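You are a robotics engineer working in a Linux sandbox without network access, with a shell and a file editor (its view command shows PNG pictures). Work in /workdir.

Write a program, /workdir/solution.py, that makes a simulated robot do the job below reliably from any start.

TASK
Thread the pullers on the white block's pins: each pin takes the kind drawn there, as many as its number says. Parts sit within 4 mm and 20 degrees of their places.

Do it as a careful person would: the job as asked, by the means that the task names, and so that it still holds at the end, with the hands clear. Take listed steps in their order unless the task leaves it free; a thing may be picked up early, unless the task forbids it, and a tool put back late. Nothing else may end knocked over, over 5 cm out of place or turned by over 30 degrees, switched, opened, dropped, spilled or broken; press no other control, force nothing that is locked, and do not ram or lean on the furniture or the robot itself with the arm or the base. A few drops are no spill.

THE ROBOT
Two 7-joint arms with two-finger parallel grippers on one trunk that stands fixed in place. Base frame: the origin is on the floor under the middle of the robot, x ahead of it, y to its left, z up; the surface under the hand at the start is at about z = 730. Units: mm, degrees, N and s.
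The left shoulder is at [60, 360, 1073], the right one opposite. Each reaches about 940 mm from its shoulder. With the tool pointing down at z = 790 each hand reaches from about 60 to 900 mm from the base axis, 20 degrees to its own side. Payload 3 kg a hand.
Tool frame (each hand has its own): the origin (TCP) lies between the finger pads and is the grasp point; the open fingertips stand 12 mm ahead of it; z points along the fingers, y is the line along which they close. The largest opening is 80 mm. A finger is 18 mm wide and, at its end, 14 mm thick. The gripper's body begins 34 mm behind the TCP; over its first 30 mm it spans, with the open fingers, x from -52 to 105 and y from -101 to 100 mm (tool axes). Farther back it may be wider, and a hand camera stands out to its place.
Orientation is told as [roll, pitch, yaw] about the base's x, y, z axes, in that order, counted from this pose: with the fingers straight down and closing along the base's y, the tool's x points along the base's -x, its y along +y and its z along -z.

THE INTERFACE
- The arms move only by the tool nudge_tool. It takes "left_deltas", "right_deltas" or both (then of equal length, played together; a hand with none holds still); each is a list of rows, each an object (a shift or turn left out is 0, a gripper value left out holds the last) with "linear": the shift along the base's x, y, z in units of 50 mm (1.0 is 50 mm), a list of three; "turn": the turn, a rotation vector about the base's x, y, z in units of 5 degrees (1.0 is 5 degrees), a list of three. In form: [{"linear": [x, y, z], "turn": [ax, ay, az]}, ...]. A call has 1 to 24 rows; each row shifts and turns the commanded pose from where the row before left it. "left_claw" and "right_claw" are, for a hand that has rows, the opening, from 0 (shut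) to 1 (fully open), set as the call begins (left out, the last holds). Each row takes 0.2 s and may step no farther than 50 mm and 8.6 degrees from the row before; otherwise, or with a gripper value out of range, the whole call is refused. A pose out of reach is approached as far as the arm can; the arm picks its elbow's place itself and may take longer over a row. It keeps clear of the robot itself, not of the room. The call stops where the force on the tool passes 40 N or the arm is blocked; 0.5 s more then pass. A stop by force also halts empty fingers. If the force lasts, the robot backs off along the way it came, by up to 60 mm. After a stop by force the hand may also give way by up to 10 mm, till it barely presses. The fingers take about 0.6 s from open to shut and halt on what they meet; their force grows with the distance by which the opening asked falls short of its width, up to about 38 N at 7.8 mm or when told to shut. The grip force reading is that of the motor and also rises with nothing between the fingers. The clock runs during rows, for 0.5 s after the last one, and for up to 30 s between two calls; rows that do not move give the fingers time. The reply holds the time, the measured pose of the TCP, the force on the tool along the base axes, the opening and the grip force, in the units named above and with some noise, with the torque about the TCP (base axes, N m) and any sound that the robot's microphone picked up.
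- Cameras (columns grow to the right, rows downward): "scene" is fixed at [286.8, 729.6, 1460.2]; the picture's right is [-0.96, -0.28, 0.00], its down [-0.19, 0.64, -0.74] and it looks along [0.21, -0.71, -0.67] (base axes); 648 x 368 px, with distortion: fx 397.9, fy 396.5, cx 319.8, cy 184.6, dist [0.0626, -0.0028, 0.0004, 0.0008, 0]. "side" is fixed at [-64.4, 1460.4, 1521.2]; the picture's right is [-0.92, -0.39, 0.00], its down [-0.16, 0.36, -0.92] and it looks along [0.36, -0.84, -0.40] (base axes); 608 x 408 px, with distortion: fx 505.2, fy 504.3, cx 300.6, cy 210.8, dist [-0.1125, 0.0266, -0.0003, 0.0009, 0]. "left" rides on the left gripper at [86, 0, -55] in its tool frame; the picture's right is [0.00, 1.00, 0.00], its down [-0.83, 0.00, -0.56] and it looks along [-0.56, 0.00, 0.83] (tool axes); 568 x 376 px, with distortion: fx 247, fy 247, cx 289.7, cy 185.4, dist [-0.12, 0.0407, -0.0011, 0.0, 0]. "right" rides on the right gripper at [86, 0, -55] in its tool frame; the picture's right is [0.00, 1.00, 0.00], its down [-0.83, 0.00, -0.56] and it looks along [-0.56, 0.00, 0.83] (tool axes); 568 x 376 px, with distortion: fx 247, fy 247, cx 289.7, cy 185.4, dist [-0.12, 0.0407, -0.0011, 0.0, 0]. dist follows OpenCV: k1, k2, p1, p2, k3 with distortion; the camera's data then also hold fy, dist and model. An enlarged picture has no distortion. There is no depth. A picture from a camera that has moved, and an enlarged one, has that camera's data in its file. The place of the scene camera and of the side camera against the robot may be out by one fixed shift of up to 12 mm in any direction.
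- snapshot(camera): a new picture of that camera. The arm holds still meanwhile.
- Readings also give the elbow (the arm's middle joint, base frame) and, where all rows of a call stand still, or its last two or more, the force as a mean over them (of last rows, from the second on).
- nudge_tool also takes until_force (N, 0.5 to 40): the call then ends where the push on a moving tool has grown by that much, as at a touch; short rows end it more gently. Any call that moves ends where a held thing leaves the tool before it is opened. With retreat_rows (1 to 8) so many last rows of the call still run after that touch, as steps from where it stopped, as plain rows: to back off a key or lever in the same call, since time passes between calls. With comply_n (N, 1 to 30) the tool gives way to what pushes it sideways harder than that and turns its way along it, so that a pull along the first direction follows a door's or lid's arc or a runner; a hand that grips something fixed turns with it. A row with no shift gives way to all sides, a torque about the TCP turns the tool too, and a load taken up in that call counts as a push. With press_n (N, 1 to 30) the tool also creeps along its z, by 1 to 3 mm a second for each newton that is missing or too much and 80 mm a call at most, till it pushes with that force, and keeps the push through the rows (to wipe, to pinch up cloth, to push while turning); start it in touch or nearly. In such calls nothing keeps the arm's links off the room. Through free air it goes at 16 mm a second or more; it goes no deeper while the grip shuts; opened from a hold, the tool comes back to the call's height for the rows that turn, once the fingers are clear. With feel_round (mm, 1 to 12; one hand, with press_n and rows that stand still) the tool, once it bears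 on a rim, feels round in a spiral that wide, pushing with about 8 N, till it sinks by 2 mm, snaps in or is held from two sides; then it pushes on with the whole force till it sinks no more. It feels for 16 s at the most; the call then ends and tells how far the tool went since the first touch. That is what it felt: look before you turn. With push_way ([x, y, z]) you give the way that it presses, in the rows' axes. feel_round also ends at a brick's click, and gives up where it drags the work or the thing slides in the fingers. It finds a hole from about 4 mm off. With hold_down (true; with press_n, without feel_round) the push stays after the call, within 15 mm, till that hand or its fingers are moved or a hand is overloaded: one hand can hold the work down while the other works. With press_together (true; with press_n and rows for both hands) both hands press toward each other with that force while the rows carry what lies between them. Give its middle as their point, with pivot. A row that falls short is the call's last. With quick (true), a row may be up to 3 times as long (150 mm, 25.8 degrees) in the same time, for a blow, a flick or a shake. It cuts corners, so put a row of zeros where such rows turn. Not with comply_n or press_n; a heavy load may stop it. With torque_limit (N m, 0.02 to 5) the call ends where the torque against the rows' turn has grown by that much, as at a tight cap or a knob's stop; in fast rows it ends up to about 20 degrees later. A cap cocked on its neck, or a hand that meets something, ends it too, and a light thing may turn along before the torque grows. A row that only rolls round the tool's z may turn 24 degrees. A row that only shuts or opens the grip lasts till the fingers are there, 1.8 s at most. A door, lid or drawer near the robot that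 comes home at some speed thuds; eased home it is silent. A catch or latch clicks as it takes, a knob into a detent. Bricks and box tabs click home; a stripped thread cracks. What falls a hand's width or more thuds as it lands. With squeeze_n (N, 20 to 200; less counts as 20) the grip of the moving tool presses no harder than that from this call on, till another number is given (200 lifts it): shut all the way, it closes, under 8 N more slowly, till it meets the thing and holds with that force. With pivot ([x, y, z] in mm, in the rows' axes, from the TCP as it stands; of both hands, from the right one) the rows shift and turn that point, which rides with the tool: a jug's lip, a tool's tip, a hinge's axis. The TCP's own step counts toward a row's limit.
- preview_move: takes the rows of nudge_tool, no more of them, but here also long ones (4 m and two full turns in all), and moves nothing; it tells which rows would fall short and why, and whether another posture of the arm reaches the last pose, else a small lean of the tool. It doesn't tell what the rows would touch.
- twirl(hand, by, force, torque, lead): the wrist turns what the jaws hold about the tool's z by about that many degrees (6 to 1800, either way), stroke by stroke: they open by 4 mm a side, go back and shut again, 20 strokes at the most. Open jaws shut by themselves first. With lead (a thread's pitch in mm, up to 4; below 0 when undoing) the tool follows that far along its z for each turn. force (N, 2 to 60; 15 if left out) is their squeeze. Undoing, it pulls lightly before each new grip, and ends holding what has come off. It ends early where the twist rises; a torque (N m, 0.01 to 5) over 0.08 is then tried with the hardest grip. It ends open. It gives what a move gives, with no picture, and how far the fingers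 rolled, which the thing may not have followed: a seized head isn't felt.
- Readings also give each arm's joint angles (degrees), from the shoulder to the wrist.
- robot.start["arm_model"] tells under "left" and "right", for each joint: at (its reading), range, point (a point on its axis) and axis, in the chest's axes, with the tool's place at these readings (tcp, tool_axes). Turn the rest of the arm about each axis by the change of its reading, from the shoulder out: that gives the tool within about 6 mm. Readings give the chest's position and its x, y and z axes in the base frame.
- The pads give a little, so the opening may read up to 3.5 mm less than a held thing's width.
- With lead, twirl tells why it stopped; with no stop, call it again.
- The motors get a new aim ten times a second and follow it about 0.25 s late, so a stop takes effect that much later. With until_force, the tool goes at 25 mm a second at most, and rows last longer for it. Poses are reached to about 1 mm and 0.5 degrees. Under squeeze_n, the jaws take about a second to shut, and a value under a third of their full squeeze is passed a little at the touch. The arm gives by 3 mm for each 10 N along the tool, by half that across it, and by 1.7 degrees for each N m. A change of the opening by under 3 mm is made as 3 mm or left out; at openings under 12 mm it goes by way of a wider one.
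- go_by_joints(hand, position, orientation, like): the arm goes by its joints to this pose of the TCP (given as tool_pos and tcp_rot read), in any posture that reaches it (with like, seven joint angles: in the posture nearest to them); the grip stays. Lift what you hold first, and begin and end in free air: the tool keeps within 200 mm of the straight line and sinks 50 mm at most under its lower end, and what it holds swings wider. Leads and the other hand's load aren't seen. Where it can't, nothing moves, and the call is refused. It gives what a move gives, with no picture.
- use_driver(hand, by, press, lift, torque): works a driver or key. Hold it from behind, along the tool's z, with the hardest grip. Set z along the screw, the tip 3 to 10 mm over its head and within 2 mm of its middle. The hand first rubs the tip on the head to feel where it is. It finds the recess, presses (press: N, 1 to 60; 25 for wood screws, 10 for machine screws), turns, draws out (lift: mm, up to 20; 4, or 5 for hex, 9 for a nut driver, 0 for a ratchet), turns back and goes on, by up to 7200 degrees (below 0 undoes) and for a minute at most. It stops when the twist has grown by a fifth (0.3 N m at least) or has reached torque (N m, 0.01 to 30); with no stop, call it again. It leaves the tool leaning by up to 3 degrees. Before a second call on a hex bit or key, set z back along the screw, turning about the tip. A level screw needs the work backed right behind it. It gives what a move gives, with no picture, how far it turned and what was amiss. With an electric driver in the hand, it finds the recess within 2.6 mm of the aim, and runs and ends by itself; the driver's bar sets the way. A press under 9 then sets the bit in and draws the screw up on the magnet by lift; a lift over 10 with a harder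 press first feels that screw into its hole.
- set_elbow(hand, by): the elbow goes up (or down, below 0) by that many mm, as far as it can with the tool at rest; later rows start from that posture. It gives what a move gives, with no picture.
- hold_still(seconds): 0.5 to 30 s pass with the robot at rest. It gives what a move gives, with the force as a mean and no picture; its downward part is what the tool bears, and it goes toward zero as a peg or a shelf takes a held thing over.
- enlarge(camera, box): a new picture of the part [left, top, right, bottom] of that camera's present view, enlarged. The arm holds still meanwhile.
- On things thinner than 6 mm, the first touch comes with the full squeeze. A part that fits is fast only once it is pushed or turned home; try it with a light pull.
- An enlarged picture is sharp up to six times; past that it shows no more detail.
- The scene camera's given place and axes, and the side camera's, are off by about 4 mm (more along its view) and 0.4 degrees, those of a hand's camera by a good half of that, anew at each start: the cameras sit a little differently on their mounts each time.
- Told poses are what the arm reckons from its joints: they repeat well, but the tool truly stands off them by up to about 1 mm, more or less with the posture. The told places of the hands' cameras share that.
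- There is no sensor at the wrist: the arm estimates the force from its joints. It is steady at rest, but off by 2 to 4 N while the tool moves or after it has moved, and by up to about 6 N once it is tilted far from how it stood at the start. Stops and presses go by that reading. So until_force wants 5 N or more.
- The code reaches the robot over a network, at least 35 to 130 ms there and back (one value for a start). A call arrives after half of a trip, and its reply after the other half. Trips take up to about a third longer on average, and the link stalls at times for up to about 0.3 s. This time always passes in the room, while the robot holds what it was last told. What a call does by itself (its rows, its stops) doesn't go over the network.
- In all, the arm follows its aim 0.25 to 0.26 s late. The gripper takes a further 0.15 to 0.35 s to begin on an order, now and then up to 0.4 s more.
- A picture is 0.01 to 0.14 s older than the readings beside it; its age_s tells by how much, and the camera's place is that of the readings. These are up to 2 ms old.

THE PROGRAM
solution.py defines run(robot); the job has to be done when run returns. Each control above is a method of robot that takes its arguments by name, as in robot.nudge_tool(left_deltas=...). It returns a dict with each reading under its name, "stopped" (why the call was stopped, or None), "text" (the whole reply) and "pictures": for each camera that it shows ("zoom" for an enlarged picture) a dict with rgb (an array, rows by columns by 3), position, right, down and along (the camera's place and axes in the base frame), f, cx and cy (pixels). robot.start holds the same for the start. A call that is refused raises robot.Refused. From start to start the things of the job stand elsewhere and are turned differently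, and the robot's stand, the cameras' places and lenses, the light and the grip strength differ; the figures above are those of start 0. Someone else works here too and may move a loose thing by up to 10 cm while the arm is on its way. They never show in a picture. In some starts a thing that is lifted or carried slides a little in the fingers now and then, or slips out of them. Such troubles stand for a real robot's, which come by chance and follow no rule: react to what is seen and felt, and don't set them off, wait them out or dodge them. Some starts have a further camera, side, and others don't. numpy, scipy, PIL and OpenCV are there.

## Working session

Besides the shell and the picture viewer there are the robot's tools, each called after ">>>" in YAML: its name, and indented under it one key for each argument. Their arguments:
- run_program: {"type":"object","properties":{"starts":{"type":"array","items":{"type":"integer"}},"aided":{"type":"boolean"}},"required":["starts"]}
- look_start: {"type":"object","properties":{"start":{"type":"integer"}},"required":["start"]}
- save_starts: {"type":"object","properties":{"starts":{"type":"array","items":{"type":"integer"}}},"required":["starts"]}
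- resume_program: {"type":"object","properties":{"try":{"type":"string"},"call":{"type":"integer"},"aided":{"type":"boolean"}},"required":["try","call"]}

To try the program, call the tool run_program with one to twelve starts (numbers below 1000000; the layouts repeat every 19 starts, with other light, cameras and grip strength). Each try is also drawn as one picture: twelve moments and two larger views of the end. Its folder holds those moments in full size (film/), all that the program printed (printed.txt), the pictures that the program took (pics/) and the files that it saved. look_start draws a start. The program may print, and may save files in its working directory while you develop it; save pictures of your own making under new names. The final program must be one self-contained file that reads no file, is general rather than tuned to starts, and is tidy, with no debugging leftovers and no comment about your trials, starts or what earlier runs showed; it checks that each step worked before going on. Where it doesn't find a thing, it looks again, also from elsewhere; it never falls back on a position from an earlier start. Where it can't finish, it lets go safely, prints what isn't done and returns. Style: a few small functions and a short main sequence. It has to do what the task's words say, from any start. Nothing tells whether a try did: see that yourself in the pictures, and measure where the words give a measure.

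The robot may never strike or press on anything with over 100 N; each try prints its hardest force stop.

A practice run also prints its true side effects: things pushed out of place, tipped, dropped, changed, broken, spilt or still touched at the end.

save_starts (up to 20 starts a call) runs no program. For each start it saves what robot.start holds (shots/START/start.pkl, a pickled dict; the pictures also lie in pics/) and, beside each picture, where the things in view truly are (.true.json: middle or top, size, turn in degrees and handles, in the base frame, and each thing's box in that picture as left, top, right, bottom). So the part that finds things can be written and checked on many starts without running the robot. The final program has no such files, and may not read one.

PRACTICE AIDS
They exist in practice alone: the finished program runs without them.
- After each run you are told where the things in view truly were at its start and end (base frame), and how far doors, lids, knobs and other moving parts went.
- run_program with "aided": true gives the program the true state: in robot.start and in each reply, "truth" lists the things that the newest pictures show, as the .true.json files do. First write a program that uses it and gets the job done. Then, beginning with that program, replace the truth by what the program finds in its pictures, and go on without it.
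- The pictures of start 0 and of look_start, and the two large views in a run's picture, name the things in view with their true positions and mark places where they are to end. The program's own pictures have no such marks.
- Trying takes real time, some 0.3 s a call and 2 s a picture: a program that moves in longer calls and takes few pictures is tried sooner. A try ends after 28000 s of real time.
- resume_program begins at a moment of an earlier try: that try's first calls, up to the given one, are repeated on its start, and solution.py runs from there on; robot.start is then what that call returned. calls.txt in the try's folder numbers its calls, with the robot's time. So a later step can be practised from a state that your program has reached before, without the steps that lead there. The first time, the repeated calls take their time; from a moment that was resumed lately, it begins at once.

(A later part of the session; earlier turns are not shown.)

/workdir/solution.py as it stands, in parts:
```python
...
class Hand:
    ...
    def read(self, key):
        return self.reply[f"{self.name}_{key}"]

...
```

```bash
cd /workdir && sed -n 900,1400p src/main.py
```

```text
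    for x, flip, pitch in grid((EYE_TO_GRIP, 22), (0, 180), span(16, 8)):
        tip = np.r_[placed((x, 0, 0), puller.pose)[:2], outline[:, 2].min(), puller.pose[3] + flip, pitch, 0]
        poses = compose(tip, np.array([0, 0, FINGERTIP + 3, 0, 0, 0])) + np.pad(shifts[free], ((0, 0), (0, 3)))
        takable[free] |= hand.reaches(poses) & (table.lowest(wide, poses, np.full(len(poses), 28)) < poses[:, 2])
    distance = np.linalg.norm((middles - hand.shoulder)[..., :2], axis=-1)
    worth = 20 * takable + gaps.clip(max=12) - (distance - 760).clip(min=0) / 6 - 0.05 * lengths
    worth[~free | (lengths < 12)] = -np.inf
    return [shifts[i, 1:worth[i].argmax() + 1] for i in np.argsort(-worth.max(1)) if free[i, 2]]


def presses(hand, puller):
    """Poses with the shut fingertips on a puller's back, best first."""
    x, y, yaw, pitch, roll = grid(range(0, 30, 4), span(6, 3), range(0, 360, 10), span(24, 4), span(8, 8)).T
    poses = np.c_[placed(level(np.c_[x, y], THICKNESS), puller.pose), yaw, pitch, roll]
    poses[:, :3] += np.einsum("nij,nj->ni", turns(poses), level(np.c_[-8 * np.sign(pitch), 12 * np.sign(roll)], FINGERTIP))
    strain = hand.strain(poses)
    cost = (np.hypot((x - 16) / 2, 2 * y) + abs(pitch) + 2 * abs(roll) + strain.clip(min=0)
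            + 0.01 * abs(hand.twist(poses) - hand.twist(hand.pose)) + RNG.uniform(0, 2 * puller.tries, len(x)))
    usable = np.flatnonzero((strain < 9) & ((abs(y) < 6) | (lean(poses) == 0)) & ((y == 0) | (roll == 0)))
    return poses[usable[np.argsort(cost[usable])]]


def plan_drag(hand, puller, chart):
    """Where to press on a puller and by what shift to draw it, with the hand clear of all else; or None."""
    wide, candidates, clear = cv2.dilate(chart, disc(2)), presses(hand, puller), np.zeros((0, 6))

    def passing(poses, shift):
        moved = shifted(poses, *shift)
        return poses[(hand.strain(moved) < 9) & (hand.table.lowest(wide, moved, np.zeros(len(poses))) < poses[:, 2] - 1.5)]

    for first in range(0, len(candidates), 400):
        clear = np.r_[clear, passing(candidates[first:first + 400], (0, 0))]
        if len(clear) > 200:
            break
    for shifts in drag_ways(hand, puller, chart) if len(clear) else ():
        fitting, plan = clear, None
        for count, shift in enumerate(shifts, 1):
            fitting = passing(fitting, shift)
            if not len(fitting):
                break
            plan = (fitting[0], shift) if count >= min(3, len(shifts)) else None
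        if plan:
            return plan
    return None


def free_spot(hand, kind, held):
    """A pose in which a hand lays its puller down in the open, from where it can be threaded."""
    table, chart = hand.table, hand.table.obstacles()
    room = depth_in(cv2.morphologyEx(chart, cv2.MORPH_GRADIENT, disc(1)) == 0)
    spots = placed(level(grid(span(130, 13), span(390, 13)), 0), table.board)
    spots[:, 2] = table.lookup(chart, spots)
    spots = np.c_[spots, 0 * spots][(table.lookup(room, spots) > 30) & (spots[:, 2] <= TRAY_FLOOR)]
    takers = [(taker, flip) for taker in (hand, hand.other) for flip in (0, 180) if pin_for(taker, kind, flip)]
    wide, options = cv2.dilate(chart, disc(8)), []
    for yaw in range(0, 360, 30):
        lying = compose(np.array([0, 0, 0, yaw, 0, 0]), np.array([-17, 0, 0, 0, 0, 0]))
        laying = compose(lying, inverse(held))
        laying[4:] = laying[4:].clip((-24, -5), (24, 5))
        laying[:3] = placed((17, 0, 0), lying) - placed(placed((17, 0, 0), held), np.r_[0, 0, 0, laying[3:]])
        poses = spots + laying
        cost = (0.02 * np.linalg.norm((poses - hand.pose)[:, :2], axis=1) + 0.02 * abs(hand.twist(poses) - hand.twist(hand.pose))
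                - table.lookup(room, spots).clip(0, 55) + 100)
        for taker, flip in takers:
            taking = spots + compose(lying, np.array([EYE_TO_GRIP, 0, FINGERTIP, flip, 0, 0]))
            turned = [taker.reaches(taking + (30, 0, 0, turn, 0, 0)) for turn in (-25, 25)]
            cost -= 50 * (turned[0] & turned[1] & (cost > 0)) * (1 + (taker is hand))
        options += [(cost[i], poses[i], spots[i] + lying) for i in np.flatnonzero(hand.reaches(poses))]
    for _, pose, lying in sorted(options, key=lambda option: option[0]):
        trials = np.array([pose, compose(lying, np.array([EYE_TO_GRIP, 0, FINGERTIP, 0, 0, 0])),
                           compose(lying, np.array([EYE_TO_GRIP, 0, FINGERTIP, 180, 0, 0]))])
        openings = np.array([hand.read("finger_gap") + 12, 34, 34])
        if (table.lowest(wide, trials, openings) < table.lowest(np.broadcast_to(lying[2], wide.shape), trials, openings) + 1).all():
            return pose, lying
    return None


# Handling

def look_around(hand, puller, point):
    """Look for a lost puller round a point; keep it on the list only if it turns up."""
    point = np.r_[point[:2], TRAY_FLOOR]
    follow_block(hand)
    view = hand.aim(point, 120, 340) and hand.view(point, 140)
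    if not view or not hand.table.find_again(puller, view):
        hand.table.pullers.remove(puller)
    keep("around", [view] * bool(view), found=puller in hand.table.pullers)  #D


def inspect(hand, puller):
    """Look closely at how a puller lies; tell whether it is still there."""
    table = hand.table
    hand.take_over()
    if not hand.aim(puller.middle(), 45, 180):
        return False
    above = hand.view(puller.middle(), 55)
    if not table.find_again(puller, above):
        keep("missing", [above], puller.kind, puller.pose)  #D
        return False
    edges, eye = PULLERS[puller.kind], above.cells(placed((0, 0, THICKNESS), puller.pose))
    floor = np.median(table.lookup(table.heights, puller.outline()))
    flat = np.r_[above.world(eye, floor + THICKNESS)[:2], floor, puller.pose[3], 0, 0]
    flat, flat_score = refine([above], edges, flat, (0.6, 0.6, 0, 2, 0, 0))
    ground = table.lookup(cv2.dilate(table.obstacles(but=puller), disc(6)), placed(edges[:, :3], flat))
    puller.pose = flat
    keep("above", [above], puller.kind, flat, score=flat_score, ground=np.ptp(ground))  #D
    if (np.ptp(ground) > 0 or flat_score < 0.5 or puller.misses) and hand.aim(puller.middle(), 40, 170, least_slant=0.35):
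        aslant = hand.view(puller.middle(), 45)
        tilted, score = fit_tilted([above, aslant], edges, eye, flat)
        again, again_score = refine([aslant], edges, flat, (0.7, 0.7, 0, 1, 0, 0))
        if np.linalg.norm((again - flat)[:2]) > 2 or (flat_score + again_score) / 2 < score - 0.01:
            puller.pose = tilted
        keep("inspect", [above, aslant], puller.kind, tilted, score=score, floor=floor, flat=(flat_score + again_score) / 2, off=np.linalg.norm((again - flat)[:2]), chose="flat" if puller.pose is flat else "TILTED")  #D
    return True


def fit_tilted(views, edges, eye, flat):
    """The best pose, and its score, with the eye anywhere on its ray in the first view."""
    options = grid(flat[2] + np.arange(-8, 36, 2), [flat[3]], span(45, 7.5), span(50, 12.5))
    poses = np.c_[[views[0].world(eye, z) for z in options[:, 0]], options[:, 1:]]
    poses[:, :3] -= THICKNESS * turns(poses)[:, :, 2]
    starts = poses[np.argsort(-match(views, edges, poses, 0.8))[:4]]
    return max((refine(views, edges, pose, (0.7, 0.7, 1.2, 2, 4, 7)) for pose in starts), key=lambda fit: fit[1])


def come_over(hand, pose, opening, puller):
    """Bring the hand over a pose at a puller; return the pose put right by a last look, or None."""
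    hand.take_over()
    hover = at_height(pose, max(pose[2] + 40, BLOCK_TOP + FINGERTIP + 8))
    hand.travel(hover, opening)
    view = hand.view(puller.middle(), 35, past_fingers=True)
    seen, score = refine([view], PULLERS[puller.kind], puller.pose, (1.2, 1.2, 0, 1.5, 0, 0))
    keep("hover", [view], puller.kind, seen, score=score, by=(seen - puller.pose)[[0, 1, 3]])  #D
    if score > 0.4 and np.linalg.norm((seen - puller.pose)[:2]) < 4:
        pose, puller.pose = shifted(pose, *(seen - puller.pose)[:2]), seen
    elif hand.table.in_sight(view.place, puller.outline()[::6, None]).all():
        return None
    hand.settle(at_height(pose, hover[2] - 10))
    return pose


def pick(grasp, puller):
    """Take a puller and lift it; return its pose in the hand, or None."""
    hand, held = grasp.hand, None
    pose = come_over(hand, grasp.pose, grasp.opening, puller)
    if pose is None:
        return None
    if hand.touch(pose[2] + 0.8):
        dbg("   TOUCHED", wrapped(hand.pose - pose), hand.read("force"))  #D
        hand.move(shifted(hand.pose, z=1))
    if hand.pose[2] < pose[2] + 4:
        hand.grip(grasp.width - 10 if grasp.width > 25 else 0)
        dbg("   shut", hand.read("finger_gap"), grasp.width, hand.read("finger_force"), wrapped(hand.pose - pose))  #D
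        if hand.holds() and abs(hand.read("finger_gap") - grasp.width + 1) < 5:
            held = compose(inverse(hand.pose), puller.pose)
        else:
            hand.grip(grasp.opening)
    hand.move(shifted(hand.pose, z=30), step=10)
    return held


def drag(hand, puller, chart):
    """Draw a puller that the fingers can't get round into the open; tell whether there was a way."""
    plan = plan_drag(hand, puller, chart)
    dbg("   DRAG", *(plan or ["none"]))  #D
    pose = plan and come_over(hand, plan[0], 0, puller)
    if pose is None:
        return False
    if hand.touch(pose[2] - 6) and hand.pose[2] < pose[2] + 6:
        start = hand.pose
        for _ in range(3):
            if hand.move(shifted(hand.pose, z=-4), shifted(start, *plan[1][:2], -4), step=3, until_force=22):
                break
            dbg("   drag stopped", hand.pose - start, hand.reply["stopped"][:90])  #D
        dbg("   dragged", wrapped(start - pose), hand.pose - start, hand.read("force"))  #D
        puller.pose, puller.misses = shifted(puller.pose, *(hand.pose - start)[:2]), 0
    hand.move(shifted(hand.pose, z=30), step=10)
    return True


def see_held(hand, kind, held):
    """The puller's pose in the hand, checked by the camera, or None if it has slid too far."""
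    expected = compose(hand.pose, held)
    view = hand.view(Puller(kind, expected).middle(), 33, past_fingers=True)
    pose, score = refine([view], PULLERS[kind], expected, (1.5, 1, 0, 4, 0, 0))
    seen = compose(inverse(hand.pose), pose)
    keep("held", [view], kind, seen, score=score, by=wrapped(seen - held)[[0, 1, 3]], prior=held, hand=hand.pose, name=hand.name, gap=hand.read("finger_gap"))  #D
    if score < 0.35 or abs(seen[0] - held[0]) > 4.5:
        dbg("   SLID")  #D
        return None
    return shifted(seen, x=(held[0] - seen[0]) / 2)


def see_pin(hand, pin, held, within):
    """A pin's next seat by this hand's own camera, from the digit beside it; None if that isn't there."""
    pose = compose(pin.pose, inverse(held * (1, 1, 1, 1, 0, 0)))
    camera = pin.digit + placed((-50, 0, 0), np.r_[0, 0, 0, pose[3:]])
    pose = at_height(shifted(pose, *(camera - placed(hand.camera, pose))), PIN_TOP + FINGERTIP + 25)
    hand.travel(shifted(pose, x=-1.4 * max(0, hand.strain(pose))))
    view = hand.view(pin.digit, 30)
    keep("digit", [view], pose=pin.pose, marks=[(np.round(ink.mean(0) - pin.digit, 1)[:2].tolist(), round(len(ink) / view.scale ** 2), read_digit(ink, pin.pose), pin.wanted) for ink in blue_marks(view)])  #D
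    for ink in blue_marks(view):
        shift = ink.mean(0) - pin.digit
        if np.linalg.norm(shift) < within and read_digit(ink, pin.pose) == pin.wanted:
            return shifted(pin.seat(pin.count), *shift[:2])
    dbg("   NO DIGIT")  #D
    return None


def see_seated(hand, pin, seat):
    """Tell whether a puller is seen lying on its seat."""
    view = hand.view(Puller(pin.kind, seat).middle(), 35, past_fingers=True)
    pose, score = refine([view], PULLERS[pin.kind], seat, (1, 1, 0, 3, 0, 0))
    keep("seated", [view], pin.kind, pose, score=score, off=(pose - seat)[[0, 1, 3]])  #D
    return score > 0.35 and np.linalg.norm((pose - seat)[:2]) < 4 and abs(pose[3] - seat[3]) < 12


def lower_on_pin(hand, goal, over):
    """Go down from over a pin, giving way to it; tell whether the puller got down to its seat."""
    hand.settle(over)
    dbg("   over", wrapped(hand.pose - over), truth_near(hand))  #D
    for _ in range(5):
        hand.move(at_height(hand.pose, goal[2] - 1.5), step=1.4, until_force=6)
        dbg("   threading", wrapped(hand.pose - goal), hand.read("force"), hand.read("finger_gap"), (hand.reply["stopped"] or "")[28:70])  #D
        if not goal[2] + 1.5 < hand.pose[2] < over[2] - 7 or not hand.holds():
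            break
        hand.move(shifted(hand.pose, *np.multiply(hand.read("force")[:2], 0.12)))
    return hand.pose[2] < goal[2] + 3


def thread(hand, pin, held):
    """Bring the held puller's eye down over its pin and let go; tell whether it sits right."""
    seat = see_pin(hand, pin, held, 4)
    if seat is None:
        follow_block(hand)
        seat = see_pin(hand, pin, held, 8)
    held = None if seat is None else see_held(hand, pin.kind, held)
    if held is None:
        return False
    for offset in (0, 2.5, -2.5):
        goal = compose(seat, inverse(shifted(held, x=offset) * (1, 1, 1, 1, 0, 0)))
        over = shifted(goal, z=PIN_TOP + 4 - seat[2])
        if lower_on_pin(hand, goal, over):
            hand.grip(hand.read("finger_gap") + 12)
            hand.move(at_height(hand.pose, over[2] + 15), step=10)
            return see_seated(hand, pin, seat)
        hand.move(at_height(hand.pose, over[2]), step=5)
        if not hand.holds():
            break
    return False


def set_down(hand, puller, held):
    """Lay the held puller down where it is easy to take again; tell whether it got there."""
    pose, lying = free_spot(hand, puller.kind, held) or (compose(puller.pose, inverse(held)), puller.pose)
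    dbg("   set down", pose, lying)  #D
    try:
        hand.travel(shifted(pose, z=35))
    except Blocked:
        if hand.holds():
            raise
        return False
    hand.touch(pose[2])
    hand.grip(hand.read("finger_gap") + 10)
    hand.move(shifted(pose, z=40))
    puller.pose = lying
    return True


def feel_stack(hand, pin):
    """Count the pullers on a pin by touching the top one."""
    hand.take_over()
    poses = np.array([compose(pin.pose, np.array([20, 0, FINGERTIP, yaw, 0, 0])) for yaw in (0, 180)])
    pose = poses[hand.reaches(poses).argmax()]
    hand.travel(shifted(pose, z=35), 0)
    hand.grip(0)
    hand.touch(pose[2] + pin.wanted * THICKNESS + 3)
    hand.move(shifted(pose, z=-2), step=1.2, until_force=6)
    dbg("   FELT", pin.kind, pin.count, hand.pose[2] - pose[2])  #D
    pin.count, pin.in_doubt = max(0, round((hand.pose[2] - pose[2]) / THICKNESS)), False
    hand.move(shifted(pose, z=40))
    hand.table.redraw()
    if pin.count > pin.wanted:
        hand.table.pullers.append(Puller(pin.kind, pin.seat(pin.count - 1)))


def deliver(grasp, puller, held):
    """Put the held puller on its pin, or else down in the open; look for it if it gets lost."""
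    hand, table = grasp.hand, grasp.hand.table
    table.pullers.remove(puller)
    try:
        if grasp.pin and hand.holds() and thread(hand, grasp.pin, held):
            grasp.pin.count += 1
            table.redraw()
            return
    except Blocked as trouble:
        print(f"Threading was cut short: {trouble}")
        dbg("   BLOCKED", trouble, hand.pose, hand.read("finger_gap"))  #D
    laid = hand.holds() and set_down(hand, puller, held)
    table.pullers.append(puller)
    if not laid:
        dbg("   LOST", hand.pose)  #D
        table.doubt(hand.pose)
        look_around(hand, puller, hand.pose)


def fetch(table, hands, puller):
    """Bring one puller a step on: onto its pin if a hand can so take it, else into the open."""
    puller.tries += 1
    hand = nearer(hands, puller.middle())
    dbg("FETCH", puller.kind, puller.middle(), "try", puller.tries, hand.name)  #D
    if not inspect(hand, puller):
        look_around(hand, puller, puller.middle())
        return
    table.doubt(puller.middle())
    chart = table.obstacles(but=puller)
    grasp = min(filter(None, (plan_grasp(each, puller, chart) for each in (hand, hand.other))),
                key=lambda grasp: grasp.cost + 8 * (grasp.hand is not hand), default=None)
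    shaky = grasp is None or puller.misses > 1 or (grasp.cost > 50 and puller.tries < 3 and lean(puller.pose) == 0)
    if (shaky and any(drag(each, puller, chart) for each in (hand, hand.other))) or grasp is None:
        return
    dbg("   grasp", grasp.hand.name, grasp.pose, grasp.width, grasp.opening, grasp.cost, "direct" if grasp.pin else "indirect")  #D
    held = pick(grasp, puller)
    if held is None:
        dbg("   PICK FAILED")  #D
        puller.misses += 1
    else:
        puller.misses = 0
        deliver(grasp, puller, held)


def next_puller(table):
    """The next puller to fetch: any astray on the block, then kind by kind across the table."""
    kinds = list(FLANKS)
    wanted = [puller for puller in table.pullers
              if puller.tries < 12 and (table.open_pins(puller.kind) or table.on_block(puller.middle()))]
    return min(wanted, default=None, key=lambda puller: (
        puller.tries // 5, not table.on_block(puller.middle()), kinds.index(puller.kind),
        puller.pose[1] * (-1) ** kinds.index(puller.kind)))


def fill_pins(table, hands):
    """Fetch pullers till no known one is of use."""
    for _ in range(90):
        puller, doubtful = next_puller(table), [pin for pin in table.pins if pin.in_doubt]
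        try:
            if doubtful and not (puller and table.on_block(puller.middle())):
                feel_stack(nearer(hands, doubtful[0].digit), doubtful[0])
            elif puller:
                fetch(table, hands, puller)
            else:
                return
        except Blocked as trouble:
            print(f"A move was cut short: {trouble}")
            dbg("   BLOCKED IN LOOP", trouble, hands[0].pose, hands[1].pose)  #D
            if any(hand.holds() for hand in hands):
                raise


def check_block(table, hands):
    """Look the block over once more; tell whether every pin is full and nothing lies askew on it."""
    hand = nearer(hands, table.block[:3])
    follow_block(hand)
    for y in (-70, 70):
        target = placed((0, y, BLOCK_TOP), table.block)
        if hand.aim(target, 90, 250, (0, 180)):
            view = hand.view(target, np.array([100, 110]))
            table.note_pullers(view)
            keep("end", [view], left=len(table.pullers))  #D
    return next_puller(table) is None and all(pin.count == pin.wanted for pin in table.pins)


def get_ready(table, hands):
    """Find the block, set both cameras right and read the pins; tell whether that worked."""
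    return any(find_block(table, hands) and all(any(calibrate(hand, table) for _ in range(3)) for hand in hands[::-1])
               and read_pins(hands[0], table) for _ in range(3))


def do_job(table, hands):
    """Survey the table and fill the pins, again from other places while pullers are missing."""
    for offset in ((0, 0), (60, 90), (-40, -80)):
        survey(table, hands, offset)
        dump(table, hands)  #D
        fill_pins(table, hands)
        if check_block(table, hands):
            return


def let_go(hand):
    """Lower whatever the hand still holds onto what is beneath, and withdraw."""
    try:
        if hand.holds():
            hand.move(at_height(hand.pose, TABLE_TOP + FINGERTIP), step=4, until_force=6)
            hand.grip(hand.read("finger_gap") + 12)
        hand.park()
    except (Blocked, hand.robot.Refused) as trouble:
        print(f"The {hand.name} hand did not get to its rest: {trouble}")


def run(robot):
    table = Table()
    hands = [Hand(robot, name, table) for name in ("left", "right")]
    hands[0].other, hands[1].other = hands[1], hands[0]
    try:
        if get_ready(table, hands):
            do_job(table, hands)
        else:
            print("Not done: the block and its numbers could not be made out.")
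    except (Blocked, robot.Refused) as trouble:
        print(f"Stopped early: {trouble}")
        dbg("   STOPPED EARLY", trouble)  #D
    dbg("END", [(pin.count, pin.wanted) for pin in table.pins], sum(pin.count for pin in table.pins))  #D
    for hand in sorted(hands, key=lambda hand: hand.parked):
        let_go(hand)
    for pin in table.pins:
        if pin.count != pin.wanted:
            print(f"Not done: a pin for {pin.kind} pullers holds {pin.count} of {pin.wanted}.")
```

```bash
cd /workdir && python3 dev/build.py dev && python3 -c "import ast;ast.parse(open('solution.py').read())" && cat dev/build.py && cat dev/sum.py && ls
```

```text
1369 lines
import sys,re
s=open('/workdir/src/main.py').read()
if sys.argv[1]=='final':
    s=''.join(l for l in s.splitlines(True) if not l.rstrip().endswith('#D'))
else:
    s=s+'\n\n'+open('/workdir/dev/dbg.py').read()
open(sys.argv[2] if len(sys.argv)>2 else '/workdir/solution.py','w').write(s)
compile(s,'solution.py','exec')
print(len(s.splitlines()),'lines')
import sys,glob,re
n=int(sys.argv[1]); only=sys.argv[2:]
fs=sorted(glob.glob(f'/workdir/runs/{n:03d}_start*'),key=lambda f:int(f.split('start')[-1]))
keys=['FETCH','indirect','TILTED','DRAG','missing','PICK FAILED','TOUCHED','SLID','NO DIGIT','BLOCKED','LOST','FELT','limit','out of reach','Traceback','MOVED','elbow ','drag stopped','TIME UP','STOPPED EARLY']
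for f in fs:
    try: t=open(f+'/out.txt').read()
    except: print(f,'no out'); continue
    end=[l for l in t.split('\n') if ' END ' in l]
    last=t.strip().split('\n')[-1]
    print(f.split('start')[-1].rjust(3),'done',end[0].split()[-1] if end else '??',' '.join(last.split()[:7]),'|',', '.join(f'{k} {t.count(k)}' for k in keys if k in t),'| found',re.findall(r'survey None None found (\d+)',t))
dev
pics
runs
shots
solution.py
src
start0
v
```

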